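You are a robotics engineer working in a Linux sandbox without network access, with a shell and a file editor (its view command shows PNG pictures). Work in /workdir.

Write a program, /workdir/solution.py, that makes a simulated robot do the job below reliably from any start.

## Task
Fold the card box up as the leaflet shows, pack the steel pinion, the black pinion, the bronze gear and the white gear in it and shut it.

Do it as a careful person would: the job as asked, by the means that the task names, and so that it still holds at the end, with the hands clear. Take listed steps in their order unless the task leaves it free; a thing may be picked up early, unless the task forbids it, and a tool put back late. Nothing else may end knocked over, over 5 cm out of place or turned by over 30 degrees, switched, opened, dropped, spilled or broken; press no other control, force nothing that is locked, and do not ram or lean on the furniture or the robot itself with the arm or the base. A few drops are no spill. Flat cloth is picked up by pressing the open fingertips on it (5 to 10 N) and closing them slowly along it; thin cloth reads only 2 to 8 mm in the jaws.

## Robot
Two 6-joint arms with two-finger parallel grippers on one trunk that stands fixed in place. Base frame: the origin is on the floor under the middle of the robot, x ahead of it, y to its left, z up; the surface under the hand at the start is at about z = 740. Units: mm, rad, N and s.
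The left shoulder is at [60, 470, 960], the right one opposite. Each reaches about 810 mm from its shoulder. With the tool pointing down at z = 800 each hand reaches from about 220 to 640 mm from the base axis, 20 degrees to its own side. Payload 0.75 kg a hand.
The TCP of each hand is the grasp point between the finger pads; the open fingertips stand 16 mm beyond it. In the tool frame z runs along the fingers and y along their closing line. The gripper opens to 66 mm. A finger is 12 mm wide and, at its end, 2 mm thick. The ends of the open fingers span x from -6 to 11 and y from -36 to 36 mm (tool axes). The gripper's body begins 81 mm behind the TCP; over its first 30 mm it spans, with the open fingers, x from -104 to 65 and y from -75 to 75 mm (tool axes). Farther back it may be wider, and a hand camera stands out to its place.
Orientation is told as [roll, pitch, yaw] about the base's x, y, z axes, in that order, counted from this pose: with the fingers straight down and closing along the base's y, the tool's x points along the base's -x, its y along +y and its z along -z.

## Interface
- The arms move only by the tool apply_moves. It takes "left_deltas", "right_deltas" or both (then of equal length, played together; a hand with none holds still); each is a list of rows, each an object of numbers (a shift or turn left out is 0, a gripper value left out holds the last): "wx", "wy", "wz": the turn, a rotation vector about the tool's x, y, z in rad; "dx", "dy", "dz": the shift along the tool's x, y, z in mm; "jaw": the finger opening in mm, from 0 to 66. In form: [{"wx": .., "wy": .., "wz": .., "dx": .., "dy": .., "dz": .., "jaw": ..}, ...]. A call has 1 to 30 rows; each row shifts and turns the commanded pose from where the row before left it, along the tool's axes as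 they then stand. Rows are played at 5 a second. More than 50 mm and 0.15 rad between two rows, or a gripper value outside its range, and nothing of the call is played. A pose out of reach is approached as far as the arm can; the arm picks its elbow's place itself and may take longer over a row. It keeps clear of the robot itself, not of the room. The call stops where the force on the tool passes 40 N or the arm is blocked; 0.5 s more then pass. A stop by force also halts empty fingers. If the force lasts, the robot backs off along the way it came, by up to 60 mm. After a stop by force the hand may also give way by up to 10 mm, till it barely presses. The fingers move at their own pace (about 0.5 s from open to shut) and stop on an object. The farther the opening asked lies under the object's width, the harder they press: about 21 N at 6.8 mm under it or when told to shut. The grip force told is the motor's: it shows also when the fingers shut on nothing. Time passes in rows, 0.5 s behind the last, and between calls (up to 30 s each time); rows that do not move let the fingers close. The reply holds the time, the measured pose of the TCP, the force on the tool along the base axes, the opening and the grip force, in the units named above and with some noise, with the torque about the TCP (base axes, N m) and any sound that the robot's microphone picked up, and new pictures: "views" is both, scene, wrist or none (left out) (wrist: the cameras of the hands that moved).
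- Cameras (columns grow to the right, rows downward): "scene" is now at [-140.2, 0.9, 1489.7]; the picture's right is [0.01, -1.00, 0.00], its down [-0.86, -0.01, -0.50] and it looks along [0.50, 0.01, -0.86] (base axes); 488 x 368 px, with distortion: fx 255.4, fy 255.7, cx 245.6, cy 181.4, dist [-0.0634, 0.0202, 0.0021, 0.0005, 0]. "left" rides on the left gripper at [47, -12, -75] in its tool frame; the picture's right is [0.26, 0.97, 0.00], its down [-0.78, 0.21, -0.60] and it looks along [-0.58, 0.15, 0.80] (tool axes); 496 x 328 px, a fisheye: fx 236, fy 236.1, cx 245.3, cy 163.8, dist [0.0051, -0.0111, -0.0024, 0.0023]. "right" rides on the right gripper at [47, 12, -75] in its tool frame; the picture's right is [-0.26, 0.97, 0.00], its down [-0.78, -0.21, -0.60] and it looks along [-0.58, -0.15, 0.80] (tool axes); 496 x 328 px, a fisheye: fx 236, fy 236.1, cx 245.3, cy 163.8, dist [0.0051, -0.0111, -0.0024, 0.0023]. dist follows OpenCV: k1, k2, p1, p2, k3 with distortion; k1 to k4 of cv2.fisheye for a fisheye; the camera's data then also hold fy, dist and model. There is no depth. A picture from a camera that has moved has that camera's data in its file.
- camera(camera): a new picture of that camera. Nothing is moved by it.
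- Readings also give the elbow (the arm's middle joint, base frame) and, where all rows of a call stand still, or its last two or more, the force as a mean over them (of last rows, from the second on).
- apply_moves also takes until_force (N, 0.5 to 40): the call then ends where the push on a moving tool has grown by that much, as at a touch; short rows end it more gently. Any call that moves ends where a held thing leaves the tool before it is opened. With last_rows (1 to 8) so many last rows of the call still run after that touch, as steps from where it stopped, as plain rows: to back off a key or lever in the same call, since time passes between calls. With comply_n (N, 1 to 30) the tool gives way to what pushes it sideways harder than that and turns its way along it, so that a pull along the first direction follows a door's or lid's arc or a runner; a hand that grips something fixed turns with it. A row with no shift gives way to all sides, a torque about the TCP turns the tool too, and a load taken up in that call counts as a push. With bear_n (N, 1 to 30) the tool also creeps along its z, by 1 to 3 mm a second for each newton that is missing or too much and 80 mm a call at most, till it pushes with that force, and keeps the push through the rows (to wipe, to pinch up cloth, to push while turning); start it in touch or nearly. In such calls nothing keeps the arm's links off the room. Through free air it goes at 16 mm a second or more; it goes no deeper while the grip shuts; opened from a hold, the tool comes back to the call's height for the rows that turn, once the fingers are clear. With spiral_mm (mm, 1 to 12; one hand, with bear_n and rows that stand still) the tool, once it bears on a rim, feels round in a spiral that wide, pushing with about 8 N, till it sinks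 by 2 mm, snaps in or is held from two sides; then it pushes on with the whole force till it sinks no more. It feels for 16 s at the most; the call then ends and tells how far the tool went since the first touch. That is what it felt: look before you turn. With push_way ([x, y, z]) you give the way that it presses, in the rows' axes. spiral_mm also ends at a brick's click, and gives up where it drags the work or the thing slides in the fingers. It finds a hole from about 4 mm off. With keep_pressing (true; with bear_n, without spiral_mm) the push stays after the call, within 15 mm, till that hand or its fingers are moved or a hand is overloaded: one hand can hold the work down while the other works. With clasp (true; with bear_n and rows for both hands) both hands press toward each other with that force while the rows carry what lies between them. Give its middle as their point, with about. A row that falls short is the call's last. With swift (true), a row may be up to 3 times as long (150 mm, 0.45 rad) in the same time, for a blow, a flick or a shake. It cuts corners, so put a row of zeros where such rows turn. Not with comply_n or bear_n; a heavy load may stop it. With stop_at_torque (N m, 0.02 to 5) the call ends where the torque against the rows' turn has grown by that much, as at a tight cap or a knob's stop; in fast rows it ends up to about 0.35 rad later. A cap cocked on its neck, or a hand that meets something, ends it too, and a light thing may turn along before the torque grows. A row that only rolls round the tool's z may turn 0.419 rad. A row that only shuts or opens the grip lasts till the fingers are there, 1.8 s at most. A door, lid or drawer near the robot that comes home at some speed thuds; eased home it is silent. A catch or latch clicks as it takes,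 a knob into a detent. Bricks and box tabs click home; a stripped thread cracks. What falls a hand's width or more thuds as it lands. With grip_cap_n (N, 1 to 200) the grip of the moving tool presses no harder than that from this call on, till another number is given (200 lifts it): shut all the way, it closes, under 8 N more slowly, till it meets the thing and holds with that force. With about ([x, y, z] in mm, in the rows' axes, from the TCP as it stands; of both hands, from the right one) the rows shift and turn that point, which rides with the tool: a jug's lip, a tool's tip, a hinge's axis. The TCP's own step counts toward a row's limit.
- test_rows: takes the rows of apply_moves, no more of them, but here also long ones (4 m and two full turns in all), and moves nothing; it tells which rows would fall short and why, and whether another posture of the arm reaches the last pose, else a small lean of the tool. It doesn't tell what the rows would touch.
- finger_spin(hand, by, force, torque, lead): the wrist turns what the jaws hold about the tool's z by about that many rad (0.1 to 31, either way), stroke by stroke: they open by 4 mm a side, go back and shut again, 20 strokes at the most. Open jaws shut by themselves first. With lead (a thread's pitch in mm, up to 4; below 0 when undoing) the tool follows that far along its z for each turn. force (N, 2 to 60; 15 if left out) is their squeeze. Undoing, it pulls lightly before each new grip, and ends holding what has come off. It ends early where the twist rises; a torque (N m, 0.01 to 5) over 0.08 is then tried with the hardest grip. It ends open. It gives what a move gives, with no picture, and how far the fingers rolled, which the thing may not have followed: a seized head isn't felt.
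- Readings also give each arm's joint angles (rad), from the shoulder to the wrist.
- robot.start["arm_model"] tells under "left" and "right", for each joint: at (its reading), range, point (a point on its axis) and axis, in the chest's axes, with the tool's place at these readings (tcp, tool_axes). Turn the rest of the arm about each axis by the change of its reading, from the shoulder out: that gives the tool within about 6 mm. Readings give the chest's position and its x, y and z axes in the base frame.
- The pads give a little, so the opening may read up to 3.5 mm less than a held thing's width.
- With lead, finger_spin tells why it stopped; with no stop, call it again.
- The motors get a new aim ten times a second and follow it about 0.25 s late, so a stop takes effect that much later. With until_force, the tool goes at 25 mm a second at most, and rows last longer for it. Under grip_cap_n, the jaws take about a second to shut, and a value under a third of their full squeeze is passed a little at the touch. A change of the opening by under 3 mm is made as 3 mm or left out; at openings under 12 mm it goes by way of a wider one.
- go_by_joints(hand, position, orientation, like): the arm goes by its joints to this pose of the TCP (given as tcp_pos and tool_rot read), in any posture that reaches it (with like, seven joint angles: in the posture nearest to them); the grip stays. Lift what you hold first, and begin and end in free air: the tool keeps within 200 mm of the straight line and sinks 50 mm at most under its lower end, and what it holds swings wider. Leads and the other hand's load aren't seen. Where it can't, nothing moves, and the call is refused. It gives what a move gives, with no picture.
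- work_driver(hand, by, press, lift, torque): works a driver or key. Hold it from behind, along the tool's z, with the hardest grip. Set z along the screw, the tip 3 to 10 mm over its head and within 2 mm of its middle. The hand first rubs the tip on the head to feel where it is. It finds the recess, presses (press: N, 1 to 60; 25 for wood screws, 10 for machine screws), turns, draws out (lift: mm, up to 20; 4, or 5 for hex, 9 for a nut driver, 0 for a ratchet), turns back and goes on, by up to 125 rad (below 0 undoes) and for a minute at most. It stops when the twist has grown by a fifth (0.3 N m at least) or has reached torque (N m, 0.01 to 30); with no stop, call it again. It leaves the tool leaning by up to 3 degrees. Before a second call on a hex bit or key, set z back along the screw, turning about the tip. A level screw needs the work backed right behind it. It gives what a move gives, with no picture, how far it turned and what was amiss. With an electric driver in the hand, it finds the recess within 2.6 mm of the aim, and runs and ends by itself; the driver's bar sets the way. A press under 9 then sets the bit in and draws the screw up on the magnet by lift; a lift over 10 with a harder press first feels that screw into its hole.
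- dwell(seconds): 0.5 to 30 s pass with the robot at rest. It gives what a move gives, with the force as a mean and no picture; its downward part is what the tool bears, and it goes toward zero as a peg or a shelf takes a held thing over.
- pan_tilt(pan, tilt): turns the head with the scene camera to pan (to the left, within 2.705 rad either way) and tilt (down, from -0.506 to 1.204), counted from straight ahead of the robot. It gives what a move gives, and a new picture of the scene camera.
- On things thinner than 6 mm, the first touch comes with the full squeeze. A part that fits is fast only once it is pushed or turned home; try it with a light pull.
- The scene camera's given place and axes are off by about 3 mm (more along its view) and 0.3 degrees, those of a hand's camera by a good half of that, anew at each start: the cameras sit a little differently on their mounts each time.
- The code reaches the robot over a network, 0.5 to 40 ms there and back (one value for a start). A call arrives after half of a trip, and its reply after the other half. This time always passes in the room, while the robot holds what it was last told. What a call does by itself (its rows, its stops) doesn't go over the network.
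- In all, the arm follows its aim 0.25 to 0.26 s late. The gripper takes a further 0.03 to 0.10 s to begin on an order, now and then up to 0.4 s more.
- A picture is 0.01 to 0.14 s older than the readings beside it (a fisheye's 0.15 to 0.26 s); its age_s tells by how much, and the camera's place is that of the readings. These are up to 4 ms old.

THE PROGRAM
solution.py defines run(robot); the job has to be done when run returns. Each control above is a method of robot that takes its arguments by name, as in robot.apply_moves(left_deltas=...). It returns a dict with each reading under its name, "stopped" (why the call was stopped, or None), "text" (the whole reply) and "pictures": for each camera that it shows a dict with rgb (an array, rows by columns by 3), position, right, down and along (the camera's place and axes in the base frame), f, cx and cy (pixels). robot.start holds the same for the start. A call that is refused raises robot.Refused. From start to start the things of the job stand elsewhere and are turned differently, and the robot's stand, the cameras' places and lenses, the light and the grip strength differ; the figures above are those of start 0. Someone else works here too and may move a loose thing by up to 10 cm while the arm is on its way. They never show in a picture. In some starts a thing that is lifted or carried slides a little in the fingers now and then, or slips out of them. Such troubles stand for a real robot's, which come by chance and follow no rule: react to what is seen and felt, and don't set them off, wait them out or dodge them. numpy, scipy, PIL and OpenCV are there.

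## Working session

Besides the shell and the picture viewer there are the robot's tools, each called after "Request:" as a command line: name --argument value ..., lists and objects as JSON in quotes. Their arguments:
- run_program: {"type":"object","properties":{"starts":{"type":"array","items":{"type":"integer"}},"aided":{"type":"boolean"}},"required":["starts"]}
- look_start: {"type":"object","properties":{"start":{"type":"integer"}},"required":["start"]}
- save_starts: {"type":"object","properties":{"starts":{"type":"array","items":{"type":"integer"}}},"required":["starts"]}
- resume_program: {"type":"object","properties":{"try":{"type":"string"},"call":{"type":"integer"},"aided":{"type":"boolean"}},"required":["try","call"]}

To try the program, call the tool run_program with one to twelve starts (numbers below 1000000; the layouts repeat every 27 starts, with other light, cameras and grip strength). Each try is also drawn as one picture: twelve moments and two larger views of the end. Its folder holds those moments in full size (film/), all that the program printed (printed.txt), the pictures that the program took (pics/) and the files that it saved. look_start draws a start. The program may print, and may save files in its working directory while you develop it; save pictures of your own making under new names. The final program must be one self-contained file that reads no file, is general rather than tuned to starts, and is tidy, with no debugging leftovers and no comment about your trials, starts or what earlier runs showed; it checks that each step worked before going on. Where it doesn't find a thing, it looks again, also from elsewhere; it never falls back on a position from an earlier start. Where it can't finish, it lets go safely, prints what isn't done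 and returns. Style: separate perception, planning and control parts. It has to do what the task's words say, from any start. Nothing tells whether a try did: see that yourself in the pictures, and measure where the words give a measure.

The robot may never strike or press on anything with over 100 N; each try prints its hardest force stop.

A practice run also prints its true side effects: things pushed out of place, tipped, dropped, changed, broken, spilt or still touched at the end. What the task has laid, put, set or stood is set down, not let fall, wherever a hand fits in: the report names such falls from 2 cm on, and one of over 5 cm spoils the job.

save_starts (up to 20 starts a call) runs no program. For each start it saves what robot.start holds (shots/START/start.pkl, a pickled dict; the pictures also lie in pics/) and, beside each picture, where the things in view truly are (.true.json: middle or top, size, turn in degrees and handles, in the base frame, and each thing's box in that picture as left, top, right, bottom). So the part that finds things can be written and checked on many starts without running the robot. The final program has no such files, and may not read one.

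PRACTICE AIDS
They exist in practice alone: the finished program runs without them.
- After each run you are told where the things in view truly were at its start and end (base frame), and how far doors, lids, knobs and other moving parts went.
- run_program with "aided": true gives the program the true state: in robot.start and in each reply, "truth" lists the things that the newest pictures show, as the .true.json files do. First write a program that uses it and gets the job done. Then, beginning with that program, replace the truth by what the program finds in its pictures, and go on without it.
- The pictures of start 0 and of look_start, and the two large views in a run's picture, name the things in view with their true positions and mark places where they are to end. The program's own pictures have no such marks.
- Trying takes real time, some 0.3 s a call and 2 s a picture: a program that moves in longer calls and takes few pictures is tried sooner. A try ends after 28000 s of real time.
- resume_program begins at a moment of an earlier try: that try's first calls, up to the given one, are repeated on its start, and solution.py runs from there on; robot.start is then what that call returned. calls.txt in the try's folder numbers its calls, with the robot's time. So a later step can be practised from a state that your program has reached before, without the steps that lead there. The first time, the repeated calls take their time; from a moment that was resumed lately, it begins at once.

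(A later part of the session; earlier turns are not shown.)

```bash
cd /workdir; cat src/e_job.py
```

```text
# ----------------------------------------------------------------------------
# The job
# ----------------------------------------------------------------------------
class Job:
    """The leaflet's steps. Each begins and ends with the hands at home and is checked by a look."""

    def __init__(self, robot):
        self.rig = Rig(robot)
        self.box = None
        self.scene = None
        self.doing = "finding the box"
        self.unsure = {}
        self.presses = 0
        self.packed = []
        self.tried = []

    def do(self):
        self.survey()
        self.fold()
        self.pack()
        self.close()

    def fold(self):
        for side in SIDES:
            self.attempt(f"folding the {side} side up", lambda: self.fold_side(side),
                         self.over(f"{side} side", 84), 6)
        for end in ENDS:
            self.attempt(f"folding the {end} ears in", lambda: self.fold_ears(end),
                         lambda: not self.open_ears(end))
        self.attempt("raising the front wall", self.raise_front, self.over("front", 28), 6)
        self.attempt("locking the front wall", self.lock_front, self.is_locked)
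        self.attempt("raising the back wall", self.raise_back, self.over("back", 25))
        for side in SIDES:
            self.attempt(f"folding the {side} wing", lambda: self.fold_wing(side),
                         self.over(f"{side} wing", 76))
        self.attempt("folding the flap", self.fold_flap, self.over("flap", 48))

    def pack(self):
        self.attempt("packing the gears", self.pack_one, self.is_packed, 16)

    def close(self):
        self.attempt("shutting the lid", self.shut, self.is_shut)

    def give_up(self):
        try:
            self.let_go()
        except Failure as problem:
            print(f"The hands could not be drawn back ({problem}).")

    def over(self, crease, least):
        return lambda: self.box.angles[crease] > least

    def attempt(self, name, action, done, tries=4):
        """Act and look until the step is done. An action marks the creases that it works on."""
        outer, self.doing = self.doing, name
        for _ in range(tries):
            if done():
                break
            try:
                action()
            except Failure as problem:
                print(f"{name}: {problem}")
            self.let_go()
            self.look(self.unsure)
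            self.unsure = {}
        if not done():
            raise Hopeless("it did not work in several tries")
        self.doing = outer

    # Looking

    def find_blank(self):
        """Look for the flat blank with the head, turning it if need be."""
        for pan, tilt in ((0, 0.95), (0.4, 0.95), (-0.4, 0.95)):
            self.rig.turn_head(pan, tilt)
            scene = self.rig.picture("scene")
            box, agree = fit_box([scene], search_box(scene, Box((350, 0, 0)), range(-72, 73, 4)))
            if agree > 60:
                return scene, box
        raise Hopeless("the blank is not in sight")

    def survey(self):
        """Find the blank and calibrate arms and cameras on it."""
        rig = self.rig
        rig.go({hand: [home(hand)] for hand in HANDS})
        for hand in HANDS:
            rig.anchor(hand)
        for _ in range(3):
            scene, box = self.find_blank()
            views = [scene]
            for hand in HANDS:
                views += [rig.picture(hand, [pose]) for pose in survey_poses(hand, box)]
                rig.go({hand: [home(hand)]}, 300)
            if distance(self.find_blank()[1].pose, box.pose)[0] > 3:
                continue
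            self.box, mounts, flaws, agree = calibrate(views, box)
            if np.median(agree) > 60:
                rig.calibrate(mounts, flaws)
                return self.look()
        raise Hopeless("the pictures of the blank do not agree")

    def inspect(self, point, lean=-22):
        """A picture of a point of the box frame by the nearer hand, from above or, with the
        fingers leaning forward, from the robot's side."""
        target = apply(self.box.pose, point)
        hand = gear_hand(target)
        return self.peek(hand, viewpoint(hand, target, attitude(0, lean), 300))

    def peek(self, hand, pose):
        over_home = home(hand)
        over_home[2, 3] = max(over_home[2, 3], pose[2, 3])
        view = self.rig.picture(hand, [over_home, pose])
        self.rig.go({hand: [over_home, home(hand)]}, 300)
        return view

    def look(self, hoped=None):
        """Update the box; `hoped` gives the angles hoped for at the creases just worked on."""
        hoped, before = hoped or {}, self.box
        for pan in (None, 0.4, -0.4):
            if pan:
                self.rig.turn_head(pan, 0.95)
            self.scene = self.rig.picture("scene")
            box, agree = find_box([self.scene], before, hoped)
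            if agree > 60:
                break
        else:
            raise Hopeless("the box is not to be seen")
        self.box = box
        if any(name.endswith((" side", " ear")) for name in hoped):
            closer = self.inspect((0, 70 * np.sign(box.place[1]), 0))
        elif max(hoped.get("front", 0), hoped.get("lid", 0)) > 80:
            closer = self.inspect((60, -80, 50), 25)
        else:
            return
        closer.single_out(box)
        self.box = find_box([self.scene, closer], Box(box.place, before.angles), hoped)[0]

    def approach(self, paths, speed=250.0):
        """Go near the box and make sure that nobody has moved it meanwhile."""
        self.rig.go(paths, speed)
        if not is_there(self.rig.picture("scene"), self.box):
            raise Failure("the box has been moved")

    def tip(self, hand, finger=None):
        """Where the fingertips' middle, or the tip on the side `finger`, is in the box frame."""
        arm = self.rig.arms[hand]
        pose = np.linalg.inv(self.box.pose) @ arm.pose
        across = 0.0 if finger is None else np.sign(pose[:3, 1] @ finger) * arm.jaw / 2
        return apply(pose, (TIP_X, across, TIP))

    def slid(self, hand):
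        """How far the box has taken a hand along that presses on it."""
        arm = self.rig.arms[hand]
        return (apply(arm.pose, TIP * EZ) - apply(arm.target, TIP * EZ)) @ self.box.pose[:3, :3] * (1, 1, 0)

    # Holding and moving the box

    def hold(self, hand, y, rotation, force):
        """Press the box's floor on the table with shut fingers."""
        rig, box = self.rig, self.box
        self.approach({hand: [at(box, (0, y - 40 * np.sign(rotation[1, 2]), 110), rotation, jaw=0)]})
        rig.go({hand: [at(box, (0, y, 60), rotation), at(box, (0, y, 16), rotation)]})
        rig.touch({hand: [at(box, (0, y, 7), rotation)]})
        rig.play({hand: [Step(push=-force * EZ)]}, 100)

    def let_go(self):
        """Ease off, open the fingers, back out and go home."""
        rig = self.rig
        for hand in sorted(HANDS, key=lambda hand: -rig.arms[hand].push[2]):
            arm = rig.arms[hand]
            if distance(arm.target, home(hand))[0] < 10:
                continue
            grips = arm.opening > arm.jaw + 1
            rig.play({hand: [Step(push=FREE, jaw=min(OPEN, arm.opening + 14) if grips else None)]}, rest=2)
            arm.resync()
            rig.go({hand: way_home(hand, arm.target, self.box.folded(self.unsure))}, 300)
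        for hand in HANDS:
            rig.anchor(hand)

    def bring(self, name):
        """Slide the blank to a work place, with no gear in its way."""
        for _ in range(5):
            self.clear_gears()
            shift, swing = distance(self.box.pose, Box(WORK[name]).pose)
            if shift < 12 and swing < 0.05:
                return
            self.drag(Box(WORK[name], self.box.angles))
            self.let_go()
            self.look()
        raise Failure("the blank does not slide into place")

    def drag(self, end):
        rig, start = self.rig, self.box
        spots = drag_spots(start, end)

        def over(box, hand, height):
            return drag_pose(box, hand, spots[hand], height)

        self.approach({hand: [Step(over(start, hand, 90), 0)] for hand in HANDS})
        rig.go({hand: [over(start, hand, 16)] for hand in HANDS})
        rig.touch({hand: [over(start, hand, 6)] for hand in HANDS}, 7)
        paths = {hand: [] for hand in HANDS}
        for hand, path in paths.items():
            off = rig.arms[hand].target @ np.linalg.inv(over(start, hand, 0))
            for place in np.linspace(start.place, end.place, 7)[1:]:
                way = over(Box(place), hand, 0)[:3, 3] - over(start, hand, 0)[:3, 3]
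                pull = 2.5 * way / max(np.linalg.norm(way), 5)
                path.append(Step(off @ over(Box(place), hand, 0), push=pull - 7 * EZ))
        rig.play(paths, 70, rest=1, together=True)
        rig.play({hand: [Step(push=FREE), rig.arms[hand].moved(30 * EZ)] for hand in HANDS})
        self.box = end

    # Gears

    def pick(self, hand, gear, rotation, floor=0.0, jaw=56):
        """Take a gear by its hub, the fingertips resting on its disc; gives where it was."""
        def over(height):
            return gear_pose(gear, floor + height, rotation)

        rig = self.rig
        view = rig.picture(hand, [*way_home(hand, over(75), self.box)[2::-1], over(75)])
        seen = [other for eager in (False, True) for other in find_gears(view, self.box, eager)
                if np.linalg.norm(other - gear) < 18]
        if not seen:
            raise Failure("the gear is no longer there")
        gear = gear + (seen[0] - gear) * np.interp(lean_of(rotation), (20, 34), (0.6, 0.1))
        rig.go({hand: [Step(over(60), jaw), over(15.5)]}, 120, 2)
        rig.play({hand: [Step(jaw=31)]}, rest=1)
        rig.touch({hand: [over(DISC + 1)]}, 4)
        rig.play({hand: [Step(jaw=0, push=-2 * EZ)]}, rest=3)
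        if not self.holds_gear(hand):
            raise Failure("no gear is in the fingers")
        rig.arms[hand].settle()
        return gear

    def holds_gear(self, hand):
        return 14 < self.rig.arms[hand].opening < 54

    def put(self, hand, rotation, way, floor):
        """Carry the gear through (point, height of its underside) and set it down at the end."""
        rig, spot = self.rig, way[-1][0]
        path = [Step(gear_pose(point, DISC + height, rotation), push=FREE) for point, height in way]
        if way[-1][1] == HIGH:
            self.approach({hand: path[:-2]}, 150)
            path = path[-2:]
        rig.go({hand: path + [gear_pose(spot, DISC + floor + 7, rotation)]}, 150, 2)
        if not self.holds_gear(hand):
            raise Failure("the gear has left the fingers")
        rig.touch({hand: [gear_pose(spot, DISC + floor + 1, rotation)]}, 5)
        rig.play({hand: [Step(jaw=rig.arms[hand].opening + 12, push=FREE)]}, rest=3)
        rig.go({hand: [gear_pose(spot, 85, rotation)]}, 150)

    def carry(self, hand, rotation, way, floor=0.0):
        """Put the gear at the end of its way, or back at the start if the arm is stopped."""
        try:
            self.put(hand, rotation, way, floor)
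        except Failure:
            arm = self.rig.arms[hand]
            if self.holds_gear(hand) and arm.jaw == 0:
                gaps = [np.linalg.norm(vec(*point, TABLE + DISC + height) - arm.pose[:3, 3])
                        for point, height in way]
                self.put(hand, rotation, way[int(np.argmin(gaps))::-1], 0.0)
            raise

    def tries_at(self, point):
        return sum(np.linalg.norm(point - other) < 20 for other in self.tried)

    def park(self, gear):
        self.tried.append(gear)
        hand = gear_hand(gear)
        rotation = picking_attitude(hand, gear)
        spot = parking_spot(hand, gear, rotation, *bare_spots(self.scene, self.box), swept_area(self.box))
        gear = self.pick(hand, gear, rotation)
        self.carry(hand, rotation, [(gear, LOW), (spot, LOW)])

    def clear_gears(self):
        """Set aside the gears that lie in the card's way."""
        def in_the_way():
            area, gears = swept_area(self.box), find_gears(self.scene, self.box)
            if len(gears) < GEAR_COUNT:
                gears = find_gears(self.scene, self.box, eager=True)[:GEAR_COUNT]
            return sorted((gear for gear in gears if self.tries_at(gear) < 3
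                           and (area.query(gear)[0] < 44 or abs(gear[1]) < 300)),
                          key=lambda gear: -abs(gear[1]))

        self.attempt("setting the gears aside", lambda: self.park(in_the_way()[0]),
                     lambda: not in_the_way(), 12)

    def in_box_frame(self, gear):
        return apply(np.linalg.inv(self.box.pose), (*gear, TABLE))[:2]

    def on_table(self, spot):
        return apply(self.box.pose, (*spot, 0))[:2]

    def in_tray(self, gear):
        return np.abs(self.in_box_frame(gear)).max() < 80

    def take_stock(self, gears):
        """Note where the gears in the tray lie, unless some that were put there are out of sight.
        Gives those outside it, the least tried first."""
        inside = [self.in_box_frame(gear) for gear in gears if self.in_tray(gear)]
        if len(inside) >= len(self.packed) or len(gears) >= GEAR_COUNT:
            self.packed = inside
        return self.outside(gears)

    def outside(self, gears):
        return sorted((gear for gear in gears if not self.in_tray(gear)),
                      key=lambda gear: (self.tries_at(gear), abs(gear[1])))

    def is_packed(self):
        """All gears are in the tray, and anything else that looks like one has been tried."""
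        others = self.take_stock(find_gears(self.scene, self.box))
        return len(self.packed) >= GEAR_COUNT and all(self.tries_at(other) > 1 for other in others)

    def next_gear(self):
        """A gear outside the tray. If the head sees none worth a try, the hands look too."""
        gears = find_gears(self.scene, self.box)
        loose = self.take_stock(gears)
        if not loose or self.tries_at(loose[0]) > 1:
            for hand in HANDS:
                seen = find_gears(self.peek(hand, search_pose(self.box, hand)), self.box)
                gears += [gear for gear in seen if np.linalg.norm(self.in_box_frame(gear)) < 400
                          and all(np.linalg.norm(gear - other) > 30 for other in gears)]
            loose = self.outside(self.take_stock(gears) + find_gears(self.scene, self.box, eager=True))
        if not loose:
            raise Failure("no gear is in sight outside the box")
        return loose[0]

    def pack_one(self):
        self.fetch()
        gear = self.next_gear()
        for index, spot in enumerate(self.packed):
            if is_astray(spot) and self.tries_at(self.on_table(spot)) < 2:
                return self.reseat(index)
        hand = gear_hand(gear)
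        rotation = gear_attitude(hand, self.box.place[:2], PACK_LEAN)
        if not reaches(hand, gear, rotation, 0):
            return self.park(gear)
        self.tried.append(gear)
        slot = free_slot(SLOTS[hand], self.packed)
< truncated lines 343-388 >
...0)
            reach = self.tip("right", out) - hinge
            if np.hypot(reach @ out, reach[2]) < width - 15:
                raise Failure("the finger slipped off the edge")
            if reach[2] > width * np.sin(np.radians(upto)):
                break
        rig.wait(6)
        top = self.tip("right", out)
        hinge = top - np.sqrt(width ** 2 - reach[2] ** 2) * out - reach[2] * EZ
        clear = hinge + (width + 6) * out + reach[2] * EZ
        rig.play({"right": [finger(top, FREE), finger(clear)], "left": [Step(push=-22 * EZ)]}, 60)
        holder.settle()
        return hinge

    def fold_side(self, side):
        """Pry a side wall up and sweep it far past upright, as the crease springs back."""
        self.bring(side)
        rig, box, out = self.rig, self.box, SIDES[side] * EX
        rotation, lean = PRYING[side]
        self.unsure = {f"{side} side": 90, f"{side} front ear": -25, f"{side} back ear": -25}

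        def finger(angle, radius, push=FREE, jaw=OPEN):
            return at(box, hinge + radius * swung(out, angle)[0], rotation, out, jaw, push)

        def pressing(angle, lift, thrust):
            along, way = swung(out, angle)
            return lift * way - thrust * along

        rig.go({"right": [at(box, 60 * out + (0, -130, 100), rotation)]})
        self.hold("left", 16, leaning("left", lean), 7)
        hinge, start = 81.5 * out - 12 * EY, box.angles[f"{side} side"]
        if start < 7:
            hinge = self.pry(hinge, out, 53.5, rotation, 18)
        hinge = hinge - 18 * EY
        brace = [Step(push=6 * box.pose[:3, :3] @ out - 25 * EZ)]
        if start < 45:
            self.set_down(hinge + 56.5 * out, out, rotation, 5)
            scoop = [finger(a, 52, pressing(a, min(a / 4, 5), 12))
                     for a in (0, 1, 2, 3, 5, 8, 12, 16, 20, 25, 30)]
            rig.play({"right": scoop, "left": brace}, 40, rest=1)
        else:
            rig.go({"right": [finger(60, 110), finger(start - 25, 48)], "left": brace}, 150)
        sweep = [finger(a - 2, np.interp(a, (30, 80), (52, 42)),
                        pressing(a, np.interp(a, (130, 148), (5, 10)), np.interp(a, (30, 70), (12, 0))),
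                        np.interp(a, (50, 90), (OPEN, 26)))
                 for a in (*range(40, 141, 10), 148) if a > start - 20]
        rig.play({"right": sweep}, 70, rest=1)
        for force in range(11, 26, 2):
            reach = self.tip("right", out) - hinge - self.slid("left")
            if np.degrees(np.arctan2(reach[2], reach @ out)) > SWEPT[side]:
                break
            rig.play({"right": [finger(152, 42, pressing(152, force, 0), 26)]}, 70)
        rig.arms["right"].settle()
        rig.wait(8, right=box.pose[:3, :3] @ pressing(152, 9, 0))
        back = [finger(a, 44, FREE, np.interp(a, (80, 125), (50, 26))) for a in (135, 120, 105, 90, 78)]
        rig.play({"right": back + [finger(82, 87, jaw=50)]})

    def open_ears(self, end):
        return [side for side in SIDES if self.box.angles[f"{side} {end} ear"] < 72]

    def twist(self, hand, grip, start, most, rest, seconds=6):
        """With the open fingers astride a panel, grip it, bend it from `start` to `most`, let
        the crease set, ease it back to where it will rest and open the fingers."""
        rig = self.rig
        rig.play({hand: [Step(jaw=0)]}, rest=3)
        if rig.arms[hand].opening < 1:
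            raise Failure("no card is in the fingers")
        try:
            rig.play({hand: [grip(a, 0, 4) for a in np.linspace(start, most, 15)[1:]]}, rest=1)
            rig.wait(seconds)
            for angle in np.linspace(most, rest, 5)[1:]:
                rig.play({hand: [grip(angle, 0, 0)]}, 200)
        finally:
            rig.play({hand: [grip(rest, 26, 0)]}, rest=1)

    def fold_ears(self, end):
        self.bring(end)
        rig, box, away = self.rig, self.box, ENDS[end]
        hand, holder = HANDS[::away]
        self.hold(holder, -38 * away, leaning(holder, 26), 26)
        for side in self.open_ears(end):
            def grip(angle, jaw, force=0.0, high=30):
                return ear_grip(box, side, end, angle, jaw, high, force)

            ear = f"{side} {end} ear"
            start, self.unsure[ear] = box.angles[ear], 50
            rig.go({hand: [at(box, (30 * SIDES[side], 140 * away, 100), attitude(0))]})
            rig.go({hand: [grip(start, 58, high=90), grip(start, 58, high=62)]}, 200, 3)
            rig.play({hand: [grip(start, 58), grip(max(start, 10), 20)]}, 100)
            self.twist(hand, grip, max(start, 10), 146, 88)
            self.unsure[ear] = 87
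            rig.play({hand: [grip(88, 26, high=90)]})

    # Leaflet steps 4 and 5: front wall and inner wall

    def raise_front(self):
        self.bring("back")
        rig, box, out = self.rig, self.box, -EY
        self.unsure = {"front": 45, "rim": 8, "inner": 8}

        def finger(angle, radius, lean, jaw=40):
            return at(box, hinge + radius * swung(out, angle)[0], attitude(0, -10, lean), out, jaw, FREE)

        self.hold("left", 20, leaning("left", 26), 7)
        hinge, rotation = 81.5 * out, attitude(15, -13, 10)
        if sum(box.angles[name] for name in self.unsure) < 12:
            hinge = self.pry(138 * out, out, 55, rotation, 36) - 56.5 * out
        self.set_down(hinge + 127 * out, out, rotation, 5)
        rig.play({"right": [finger(3, 128, 12, OPEN), finger(1.5, 126, 35)]}, 120)
        scoop = [finger(a, radius, 35) for a, radius in ((1, 106), (5, 98), (14, 92), (25, 88))]
        rig.play({"right": scoop}, 40, rest=1)
        sweep = [finger(a, 86, np.interp(a, (40, 100), (35, 24))) for a in range(35, 106, 10)]
        rig.play({"right": sweep}, 80, rest=1)
        rig.wait(5)
        rig.play({"right": [finger(a, 86, 24) for a in (90, 75, 60)] + [finger(68, 135, 20)]}, 120)

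    def roll_front(self):
        """Roll the inner wall over the ears with one finger and draw it against them."""
        rig, box = self.rig, self.box
        front, bent = box.angles["front"], box.angles["rim"] + box.angles["inner"]

        def finger(y, z, lean, side=EY, push=None):
            return at(box, (0, y, z), attitude(0, -5, lean), side, OPEN, push)

        self.hold("left", 20, leaning("left", 26), 27)
        if bent < 60:
            rig.go({"right": [roll_finger(box, front - 5, 15, radius, 22, 0, back=15)
                              for radius in (90, 22)]}, 200)
            way = [roll_finger(box, front + 2, max(23, bent), 22, 22, 0)]
        else:
            rig.go({"right": [finger(-175, 90, 45, -EY), finger(-175, 22, 45, -EY)]}, 200)
            way = [finger(-120, 22, 45, -EY), finger(-84, 30, 45, -EY)]
            way += [over_rim(box, bend) for bend in np.linspace(min(bent, 120), 130, 5)]
            bent = 130
        way += [roll_finger(box, *step) for step in ROLL if step[1] > bent]
        rig.play({"right": way, "left": [Step(push=box.pose[:3, :3] @ (0, -6, -27))]}, 50, rest=1)
        pull = [finger(y, 10, lean, push=(0, -force, lift)) for y, lean, force, lift in PULL]
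        brace = [Step(push=box.pose[:3, :3] @ (0, 0.6 * force, -27)) for _, _, force, _ in PULL]
        rig.play({"right": pull, "left": brace}, 40, together=True)
        rig.play({"right": [finger(-48, 14, 10), finger(-30, 70, 20), finger(-50, 120, 20)]}, 120)

    def lock_front(self):
        """Roll the wall over and at once press on its top, so that the tabs click into their slots."""
        rig, box, rotation = self.rig, self.box, attitude(-90, -5, -3)
        self.unsure = {"front": 90, "rim": 90, "inner": 90}
        if box.angles["front"] < 80:
            self.presses = rig.clicks = 0
            self.roll_front()
        else:
            self.approach({"right": [at(box, (0, -78, 100), rotation, jaw=20)]})
        rig.go({"right": [at(box, (0, -78, z), rotation, jaw=20) for z in (90, 66)]}, within=2)
        rig.touch({"right": [at(box, (0, -78, 60), rotation)]})
        for force in (12, 18, 24):
            rig.play({"right": [Step(push=-force * EZ)]}, 40, rest=2)
        self.presses += 1

    def is_locked(self):
        """The wall stands, and its tabs were heard or it has stood three presses."""
        return self.box.angles["front"] > 80 and self.presses >= (1 if self.rig.clicks >= 2 else 3)

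    # Leaflet steps 6 and 7: back wall, wings and flap

    def slide_tray(self):
        """Grip the locked front wall and slide the tray to where the lid is worked on; gives
        the hand's pose in the box frame."""
        rig, box, rotation = self.rig, self.box, attitude(0, -5)
        self.approach({"right": [at(box, (0, -78, 100), rotation, jaw=40)]})
        rig.go({"right": [at(box, (0, -78, 30), rotation)]}, within=2)
        rig.play({"right": [Step(jaw=0)]}, rest=3)
        if rig.arms["right"].opening < 3:
            raise Failure("the front wall is not in the fingers")
        grip = np.linalg.inv(box.pose) @ rig.arms["right"].target
        self.box = Box(WORK["lid"], box.angles)
        rig.play({"right": [self.box.pose @ grip]}, 60)
        return grip

    def fetch(self):
        """Slide the tray back if it has strayed."""
        shift, swing = distance(self.box.pose, Box(WORK["lid"]).pose)
        if shift > 30 or swing > 0.14:
            self.slide_tray()
            self.let_go()
            self.look()

    def raise_back(self):
        """Tip the tray by its front wall so that the lid leaves the table, and lift the lid."""
        grip = self.slide_tray()
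        rig, box = self.rig, self.box
        self.unsure = {"back": 40, "lid": 8, "flap": 0}

        def tipped(angle):
            edge, swing = vec(0, -83, 0), turn(EX * np.radians(angle))
            return box.pose @ frame(swing, edge - swing @ edge) @ grip

        def under(y, z):
            return at(box, (0, y, z), attitude(0, -10, -35), EY, OPEN)

        rig.go({"left": [under(350, 90), under(350, 10)]}, within=2)
        rig.play({"right": [tipped(5), tipped(10)]}, 50, rest=2)
        rig.play({"left": [under(305, 10)]}, 80, rest=1)
        rig.play({"right": [tipped(5), Step(tipped(0), push=-15 * EZ)]}, 50, rest=1)
        way = [lid_carry(box, back, min(0.7 * back, 18)) for back in (6, 10, 15, 22, *range(30, 91, 10))]
        rig.play({"left": way + [lid_carry(box, 90, 22)]}, 120, rest=1)
        rig.wait(6)
        way = [lid_carry(box, back, lid) for back, lid in ((80, 18), (65, 12), (52, 8))]
        rig.play({"left": way}, 120, rest=1)
        rig.go({"left": [rig.arms["left"].moved(70 * EZ)]})

    def fold_wing(self, side):
        self.fetch()
        rig, box = self.rig, self.box
        self.unsure = {f"{side} wing": 89, "flap": -15,
                       "back": box.angles["back"], "lid": box.angles["lid"]}
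        start = box.angles[f"{side} wing"]
        self.hold("right", 10, leaning("right", 26), 28)
        rig.go({"left": [wing_grip(box, side, start, 50, 215), wing_grip(box, side, start, 50)]}, 200, 3)
        self.twist("left", lambda angle, jaw, _: wing_grip(box, side, angle, jaw), start, 154, 90, 12)
        rig.play({"left": [wing_grip(box, side, 90, 26, 215)]})

    def fold_flap(self):
        self.fetch()
        rig, box = self.rig, self.box
        self.unsure = {"flap": 61, "back": box.angles["back"], "lid": box.angles["lid"]}
        start = box.angles["flap"]
        self.hold("right", 10, leaning("right", 26), 28)
        rig.go({"left": [flap_grip(box, start + 15, 50, 85), flap_grip(box, start, 50)]}, 200, 3)
        self.twist("left", lambda angle, jaw, _: flap_grip(box, angle, jaw), start, 110, 64)
        rig.play({"left": [flap_grip(box, 64, 30, 85), at(box, (0, 300, 240), attitude(0, -5, -30))]})

    # Leaflet step 8: the lid

    def is_shut(self):
        angles = self.box.angles
        tucked = min(angles[name] for name in ("flap", "near wing", "far wing")) > 65
        return tucked and angles["back"] > 82 and angles["back"] + angles["lid"] > 175

    def lower_lid(self):
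        """Set the back wall upright, against the right hand as a stop, and only then bend the
        lid down, or its wings would jam on the ears. The left hand keeps it there."""
        rig, box = self.rig, self.box
        back, lid = box.angles["back"], box.angles["lid"]

        def stop(y, z):
            return at(box, (0, y, z), attitude(0, -5, 45), EY, 0, FREE)

        if lid < 18:
            near = [behind_lid(box, back, lid, 200, 35), behind_lid(box, back, lid, 135, 20)]
            rise = [behind_lid(box, *way) for way in np.linspace((back, lid, 135), (88, lid + 12, 44), 8)]
        else:
            near = [behind_wall(box, back, 80), behind_wall(box, back, 25)]
            rise = [behind_wall(box, angle) for angle in np.linspace(back, 88, 5)]
            rise.append(over_hinge(box, min(lid, 55) - 4))
        self.approach({"right": [stop(-115, 80)], "left": near[:1]}, 200)
        rig.go({"right": [stop(-95, 42), stop(-83, 42)], "left": near[1:]}, 200, 2)
        rig.play({"left": rise}, 70, rest=1)
        for angle in np.linspace(np.clip(lid + 6, 40, 55), 59, 4):
            rig.play({"left": [over_hinge(box, angle)], "right": [Step(push=7 * EY)]}, 40, rest=1)
            if distance(rig.arms["left"].pose, rig.arms["left"].target)[0] > 11:
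                raise Failure("a wing has caught on a side wall")
        rig.play({"left": [Step(push=FREE)], "right": [Step(push=FREE), stop(-125, 70)]}, 100)

    def tuck_flap(self):
        """Bend the flap well under the lid and lower it past the inner wall's edge."""
        rig, box = self.rig, self.box
        flap = min(box.angles["flap"], 75)
        rig.go({"right": [at(box, (0, -120, 170), attitude(0, -5, 10)), over_flap(box, 63, flap, 25),
                          over_flap(box, 63, flap, 6)]}, 200, 3)
        rig.play({"right": [over_flap(box, 64, max(flap, 65))]}, 40, rest=1)
        for stage in (((64, 80), (64, 95), (64, 108), (64, 118)), ((72, 118), (78, 114))):
            rig.play({"right": [over_flap(box, *angles, push=6 * EY) for angles in stage]}, 40, rest=2)
        rig.play({"right": [on_lid(box, 78, 22), on_lid(box, 82)]}, 40)

    def shut(self):
        self.fetch()
        rig, angles = self.rig, self.box.angles
        self.unsure = {"back": 89, "lid": 91, "flap": 87, "near wing": 88, "far wing": 88}
        ajar = angles["back"] + angles["lid"] > 167
        if ajar:
            self.approach({"right": [on_lid(self.box, 68)]})
        else:
            self.lower_lid()
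            self.tuck_flap()
        rig.play({"right": [on_lid(self.box, 90.5 if ajar else 90)]}, 40, rest=2)
        rig.wait(6)
        if not ajar:
            rig.go({"left": [rig.arms["left"].moved((0, 60, 50))]})


def run(robot):
    job = Job(robot)
    try:
        job.do()
        print("The box is folded, packed and shut.")
    except (Failure, Hopeless, robot.Refused) as problem:
        print(f"Not done: {job.doing} and all that follows it ({problem}).")
        job.give_up()
```

```bash
cd /workdir; sed -n 340,392p src/e_job.py; cat src/c_control.py
```

```text
            return self.park(gear)
        self.tried.append(gear)
        slot = free_slot(SLOTS[hand], self.packed)
        gear = self.pick(hand, gear, rotation)
        self.carry(hand, rotation, packing_way(self.box, hand, gear, slot), CARD)
        self.packed.append(slot)

    def reseat(self, index):
        """Move a gear in the tray to the nearest slot, so that the others have room."""
        spot, others = self.packed[index], self.packed[:index] + self.packed[index + 1:]
        slot = free_slot(sorted(SLOTS["right"], key=lambda slot: np.linalg.norm(slot - spot)), others)
        rotation = gear_attitude("right", self.box.place[:2], PACK_LEAN)
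        self.tried.append(self.on_table(spot))
        gear = self.pick("right", self.on_table(spot), rotation, CARD, 36)
        self.carry("right", rotation, [(gear, LOW + CARD), (self.on_table(slot), LOW + CARD)], CARD)
        self.packed[index] = slot

    # Leaflet steps 2 and 3: side walls and ears

    def set_down(self, foot, out, rotation, force):
        """Set the right hand's outer fingertip on the table, open, at a point of the box frame."""
        def finger(height):
            return at(self.box, foot + height * EZ, rotation, out, OPEN)

        self.rig.go({"right": [finger(45), finger(15)]}, 200, 2)
        self.rig.touch({"right": [finger(5)]}, force)

    def pry(self, hinge, out, width, rotation, upto):
        """Raise a flat panel by friction on its edge until it keeps a gap. The left fingers
        rest on the floor and first slide the card against the right fingertip. Gives where
        the panel's hinge has been felt to be."""
        rig, box, holder = self.rig, self.box, self.rig.arms["left"]

        def finger(point, push=None):
            return at(box, point, rotation, out, OPEN, push)

        def on_edge(rise, down=0.0):
            angle = np.degrees(np.arcsin(rise / width))
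            along, way = swung(out, angle)
            return finger(hinge + (width - 1.5) * along, min(angle / 5, 5) * way - 13 * along - down * EZ)

        self.set_down(hinge + (width + 6) * out, out, rotation, 10)
        way = box.pose[:3, :3] @ out
        rig.play({"left": [Step(holder.moved(11 * way), push=4 * way - 7 * EZ)]}, 30, rest=1)
        holder.settle()
        hinge = self.tip("right", out) - width * out
        rig.play({"right": [on_edge(0, 10)], "left": [Step(push=9 * way - 25 * EZ)]}, 50, rest=1)
        for rise in (2, 5, 9, 13, *np.arange(15, width - 3, 2.0)):
            rig.play({"right": [on_edge(rise)]}, 20)
            reach = self.tip("right", out) - hinge
            if np.hypot(reach @ out, reach[2]) < width - 15:
                raise Failure("the finger slipped off the edge")
            if reach[2] > width * np.sin(np.radians(upto)):
# ----------------------------------------------------------------------------
# Control
# ----------------------------------------------------------------------------
# How far a joint's aim must lead it: against friction (rad), and against the arm's weight
# (rad for each m of the hand's lever).
FRICTION = vec(2.6, 19.0, 7.6, 2.0, 3.3, 2.8) / 1000
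SAG = vec(0, 45, 14, 75, 25, 0) / 1000
STIFFNESS = vec(160, 300, 400, 85, 100, 80)  # N m per rad
HOLDING = 18.0  # a hand that stands and presses down this hard must not lose force to friction
OPEN = 66.0
FREE = np.zeros(3)


class Failure(Exception):
    """A try at a step went wrong."""


class Hopeless(Exception):
    """There is no use in trying again."""


class Step:
    """A point of a path: true tool pose, finger opening and the force to press with."""

    def __init__(self, pose=None, jaw=None, push=None):
        self.pose, self.jaw, self.push = pose, jaw, push


class Arm:
    """One arm: its readings, its calibration and the pose that it is commanded to."""

    def __init__(self, hand, reply):
        self.hand = hand
        self.flaws = np.zeros(len(FLAWS))
        self.jaw = OPEN
        self.read(reply)
        self.halt()

    def read(self, reply):
        self.q = inverse(self.hand, read_pose(reply, self.hand))
        self.opening = reply[self.hand + "_opening"]
        self.force = np.array(reply[self.hand + "_ft_force"])

    @property
    def pose(self):
        return forward(self.hand, self.q, self.flaws)

    @property
    def target(self):
        return forward(self.hand, self.goal, self.flaws)

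    def moved(self, shift):
        return frame(position=shift) @ self.target

    def joints_for(self, pose):
        ideal = pose
        for _ in range(3):
            q = inverse(self.hand, ideal) - self.flaws[:6]
            reached = forward(self.hand, q, self.flaws)
            ideal = pose @ np.linalg.inv(reached) @ forward(self.hand, q + self.flaws[:6])
        if q[2] < 0.27 or q[1] > 1.2 or not 0.1 < q[4] < 2.17 or max(abs(q[3]), abs(q[5])) > 3.02:
            raise Failure(f"the {self.hand} arm cannot reach {np.round(pose[:3, 3])}")
        return q

    def aim_for(self, q, push):
        """The command that brings the joints to q against their friction and presses there."""
        before, way = self.goal + self.strain(self.push), np.linalg.norm(q - self.goal)
        self.bias *= np.exp(-way / 0.7)
        self.goal, self.push = q, push
        after = q + self.strain(push)
        if way < 1e-4 and push[2] < -HOLDING:
            before = q + self.strain(FREE)
        share = np.minimum(1, np.abs(after - before) / 0.003)
        self.lead += (np.sign(after - before) * FRICTION - self.lead) * share
        return forward(self.hand, after + self.lead + self.bias)

    def strain(self, push):
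        """How far the joints give under the arm's weight and a push."""
        tip, hand = jacobian(self.hand, self.goal, (TIP * EZ, -110 * EZ)).transpose(1, 0, 2) / 1000
        return tip @ push / STIFFNESS + SAG * hand[:, 2]

    def row_to(self, aim, jaw):
        step = np.linalg.inv(self.aim) @ aim
        self.aim, self.jaw = aim, jaw
        values = [*step[:3, 3], *rotvec_of(step[:3, :3]), jaw]
        return dict(zip(("dx", "dy", "dz", "wx", "wy", "wz", "jaw"), map(float, values)))

    def settle(self):
        """Go on from where the tool has come to rest."""
        self.goal = self.q.copy()

    def resync(self):
        """Go on from where the tool is, with the command as it stands."""
        self.settle()
        self.bias = inverse(self.hand, self.aim) - self.q - self.lead - self.strain(self.push)

    def halt(self):
        """At the start and after a stop the robot commands about what holds the arm where it is."""
        self.settle()
        self.push, self.lead, self.bias = np.zeros(3), np.zeros(6), np.zeros(6)
        self.aim = forward(self.hand, self.q + 0.8 * self.strain(FREE))
        self.anchored = False


class Rig:
    """Moves both arms along paths of true tool poses and takes pictures."""

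    def __init__(self, robot):
        self.robot = robot
        self.reply = robot.start
        self.arms = {hand: Arm(hand, robot.start) for hand in HANDS}
        self.mounts = {name: np.eye(4) for name in CAMERAS}
        self.gains = {}
        self.clicks = 0

    def take(self, reply):
        self.reply = reply
        self.clicks += reply["text"].partition("heard:")[2].partition("\n")[0].count("click")
        for arm in self.arms.values():
            arm.read(reply)

    def play(self, paths, speed=150.0, rest=0, together=False):
        """Run {hand: [pose or Step, ...]} and so many rows at rest; fails if the arms are stopped.

        With `together` the hands reach each of their steps at the same time.
        """
        legs = {hand: self._legs(hand, path, speed) for hand, path in paths.items()}
        if together:
            counts = np.max([[leg[2] for leg in way] for way in legs.values()], 0)
            legs = {hand: [(a, b, n) for (a, b, _), n in zip(way, counts)] for hand, way in legs.items()}
        tracks = {hand: self._track(hand, way) for hand, way in legs.items()}
        count = max(map(len, tracks.values())) + rest
        for track in tracks.values():
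            track += track[-1:] * (count - len(track))
        rows = {hand: [] for hand in paths}
        for k in range(count):
            moves = {}
            for hand, track in tracks.items():
                arm, (q, jaw, push) = self.arms[hand], track[k]
                moves[hand] = (arm.aim, arm.aim_for(q, push), jaw)
            parts = int(np.max([np.divide(distance(a, b), (48, 0.145))
                                for a, b, _ in moves.values()])) + 1
            for hand, (a, b, jaw) in moves.items():
                rows[hand] += [self.arms[hand].row_to(blend(a, b, (i + 1) / parts), jaw)
                               for i in range(parts)]
            if max(map(len, rows.values())) > 26 or k == count - 1:
                self._send(rows)
                rows = {hand: [] for hand in paths}

    def _legs(self, hand, path, speed):
        """A path as (from, to, number of rows), with what its steps leave out filled in."""
        arm = self.arms[hand]
        legs, last = [], Step(arm.target, arm.jaw, arm.push)
        for step in path:
            step = step if isinstance(step, Step) else Step(step)
            step = Step(last.pose if step.pose is None else step.pose,
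                        last.jaw if step.jaw is None else step.jaw,
                        last.push if step.push is None else np.asarray(step.push, float))
            shift, swing = distance(last.pose, step.pose)
            size = max(shift, swing * 280, 2 * np.linalg.norm(step.push - last.push))
            legs.append((last, step, max(1, int(np.ceil(size * 5 / speed - 0.01)))))
            last = step
        return legs

    def _track(self, hand, legs):
        """Rows of (joints, jaw, push) along straight lines."""
        return [(self.arms[hand].joints_for(blend(a.pose, b.pose, share)),
                 a.jaw + share * (b.jaw - a.jaw), a.push + share * (b.push - a.push))
                for a, b, count in legs for share in np.arange(1, count + 1) / count]

    def _send(self, rows):
        self.take(self.robot.apply_moves(**{hand + "_deltas": r for hand, r in rows.items()}))
        if self.reply["stopped"] or "out of reach" in self.reply["text"]:
            for hand in HANDS if self.reply["stopped"] else rows:
                self.arms[hand].halt()
            raise Failure(self.reply["stopped"] or "a pose was out of reach")

    def go(self, paths, speed=250.0, within=None):
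        """Move through free air, then correct until the fingertips are within so many mm."""
        self.play(paths, speed, rest=1 if within else 0)
        goals = {hand: self.arms[hand].target for hand in paths}
        for _ in range(4 if within else 0):
            off = {}
            for hand, goal in goals.items():
                arm = self.arms[hand]
                if np.linalg.norm(apply(arm.pose, EZ * TIP) - apply(goal, EZ * TIP)) > within:
                    chance = 0.35 * (arm.goal - arm.q)  # this much of a miss will not repeat
                    arm.resync()
                    arm.bias -= chance
                    off[hand] = [goal]
            if not off:
                break
            self.play(off, speed, rest=1)

    def touch(self, paths, force=6.0):
        """End the paths just over a surface and settle the fingertips on it."""
        self.play({hand: path + [Step(push=-force * EZ)] for hand, path in paths.items()}, 60, rest=1)
        for hand in paths:
            self.arms[hand].settle()

    def wait(self, seconds, **pushes):
        """Keep still, with the commands in the middle of the joints' friction so that nothing creeps."""
        rows = {}
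        for hand, arm in self.arms.items():
            arm.lead, arm.push = np.zeros(6), pushes.get(hand, arm.push)
            rows[hand] = [arm.row_to(arm.aim_for(arm.goal, arm.push), arm.jaw)]
        self._send(rows)
        self.take(self.robot.dwell(seconds=seconds))

    def anchor(self, hand):
        """In free air, give the arm's command outright; rows only tell how it changes."""
        arm = self.arms[hand]
        if not arm.anchored:
            angles = Rotation.from_matrix(arm.aim[:3, :3] @ TOOL_DOWN.T).as_euler("xyz")
            self.take(self.robot.go_by_joints(hand=hand, position=arm.aim[:3, 3].tolist(),
                                              orientation=angles.tolist(),
                                              like=list(self.reply[hand + "_joint angles"])))
            arm.anchored = True

    def turn_head(self, pan, tilt):
        self.take(self.robot.pan_tilt(pan=pan, tilt=tilt))

    def calibrate(self, mounts, flaws):
        self.mounts = mounts
        for hand, arm in self.arms.items():
            arm.flaws = flaws[hand]

    def picture(self, name, path=None):
        """A view; a hand first goes along a path and comes to rest, as its pictures lag."""
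        if path:
            self.play({name: path}, 300, rest=3)
        data = self.robot.camera(camera=name)["pictures"][name]
        if name not in self.gains:
            self.gains[name] = red_gain(data["rgb"])
        view = View(data, self.gains[name], name, self.arms[name].q if name in HANDS else None)
        view.pose = view.pose_for(self.mounts, {hand: arm.flaws for hand, arm in self.arms.items()})
        return view
```

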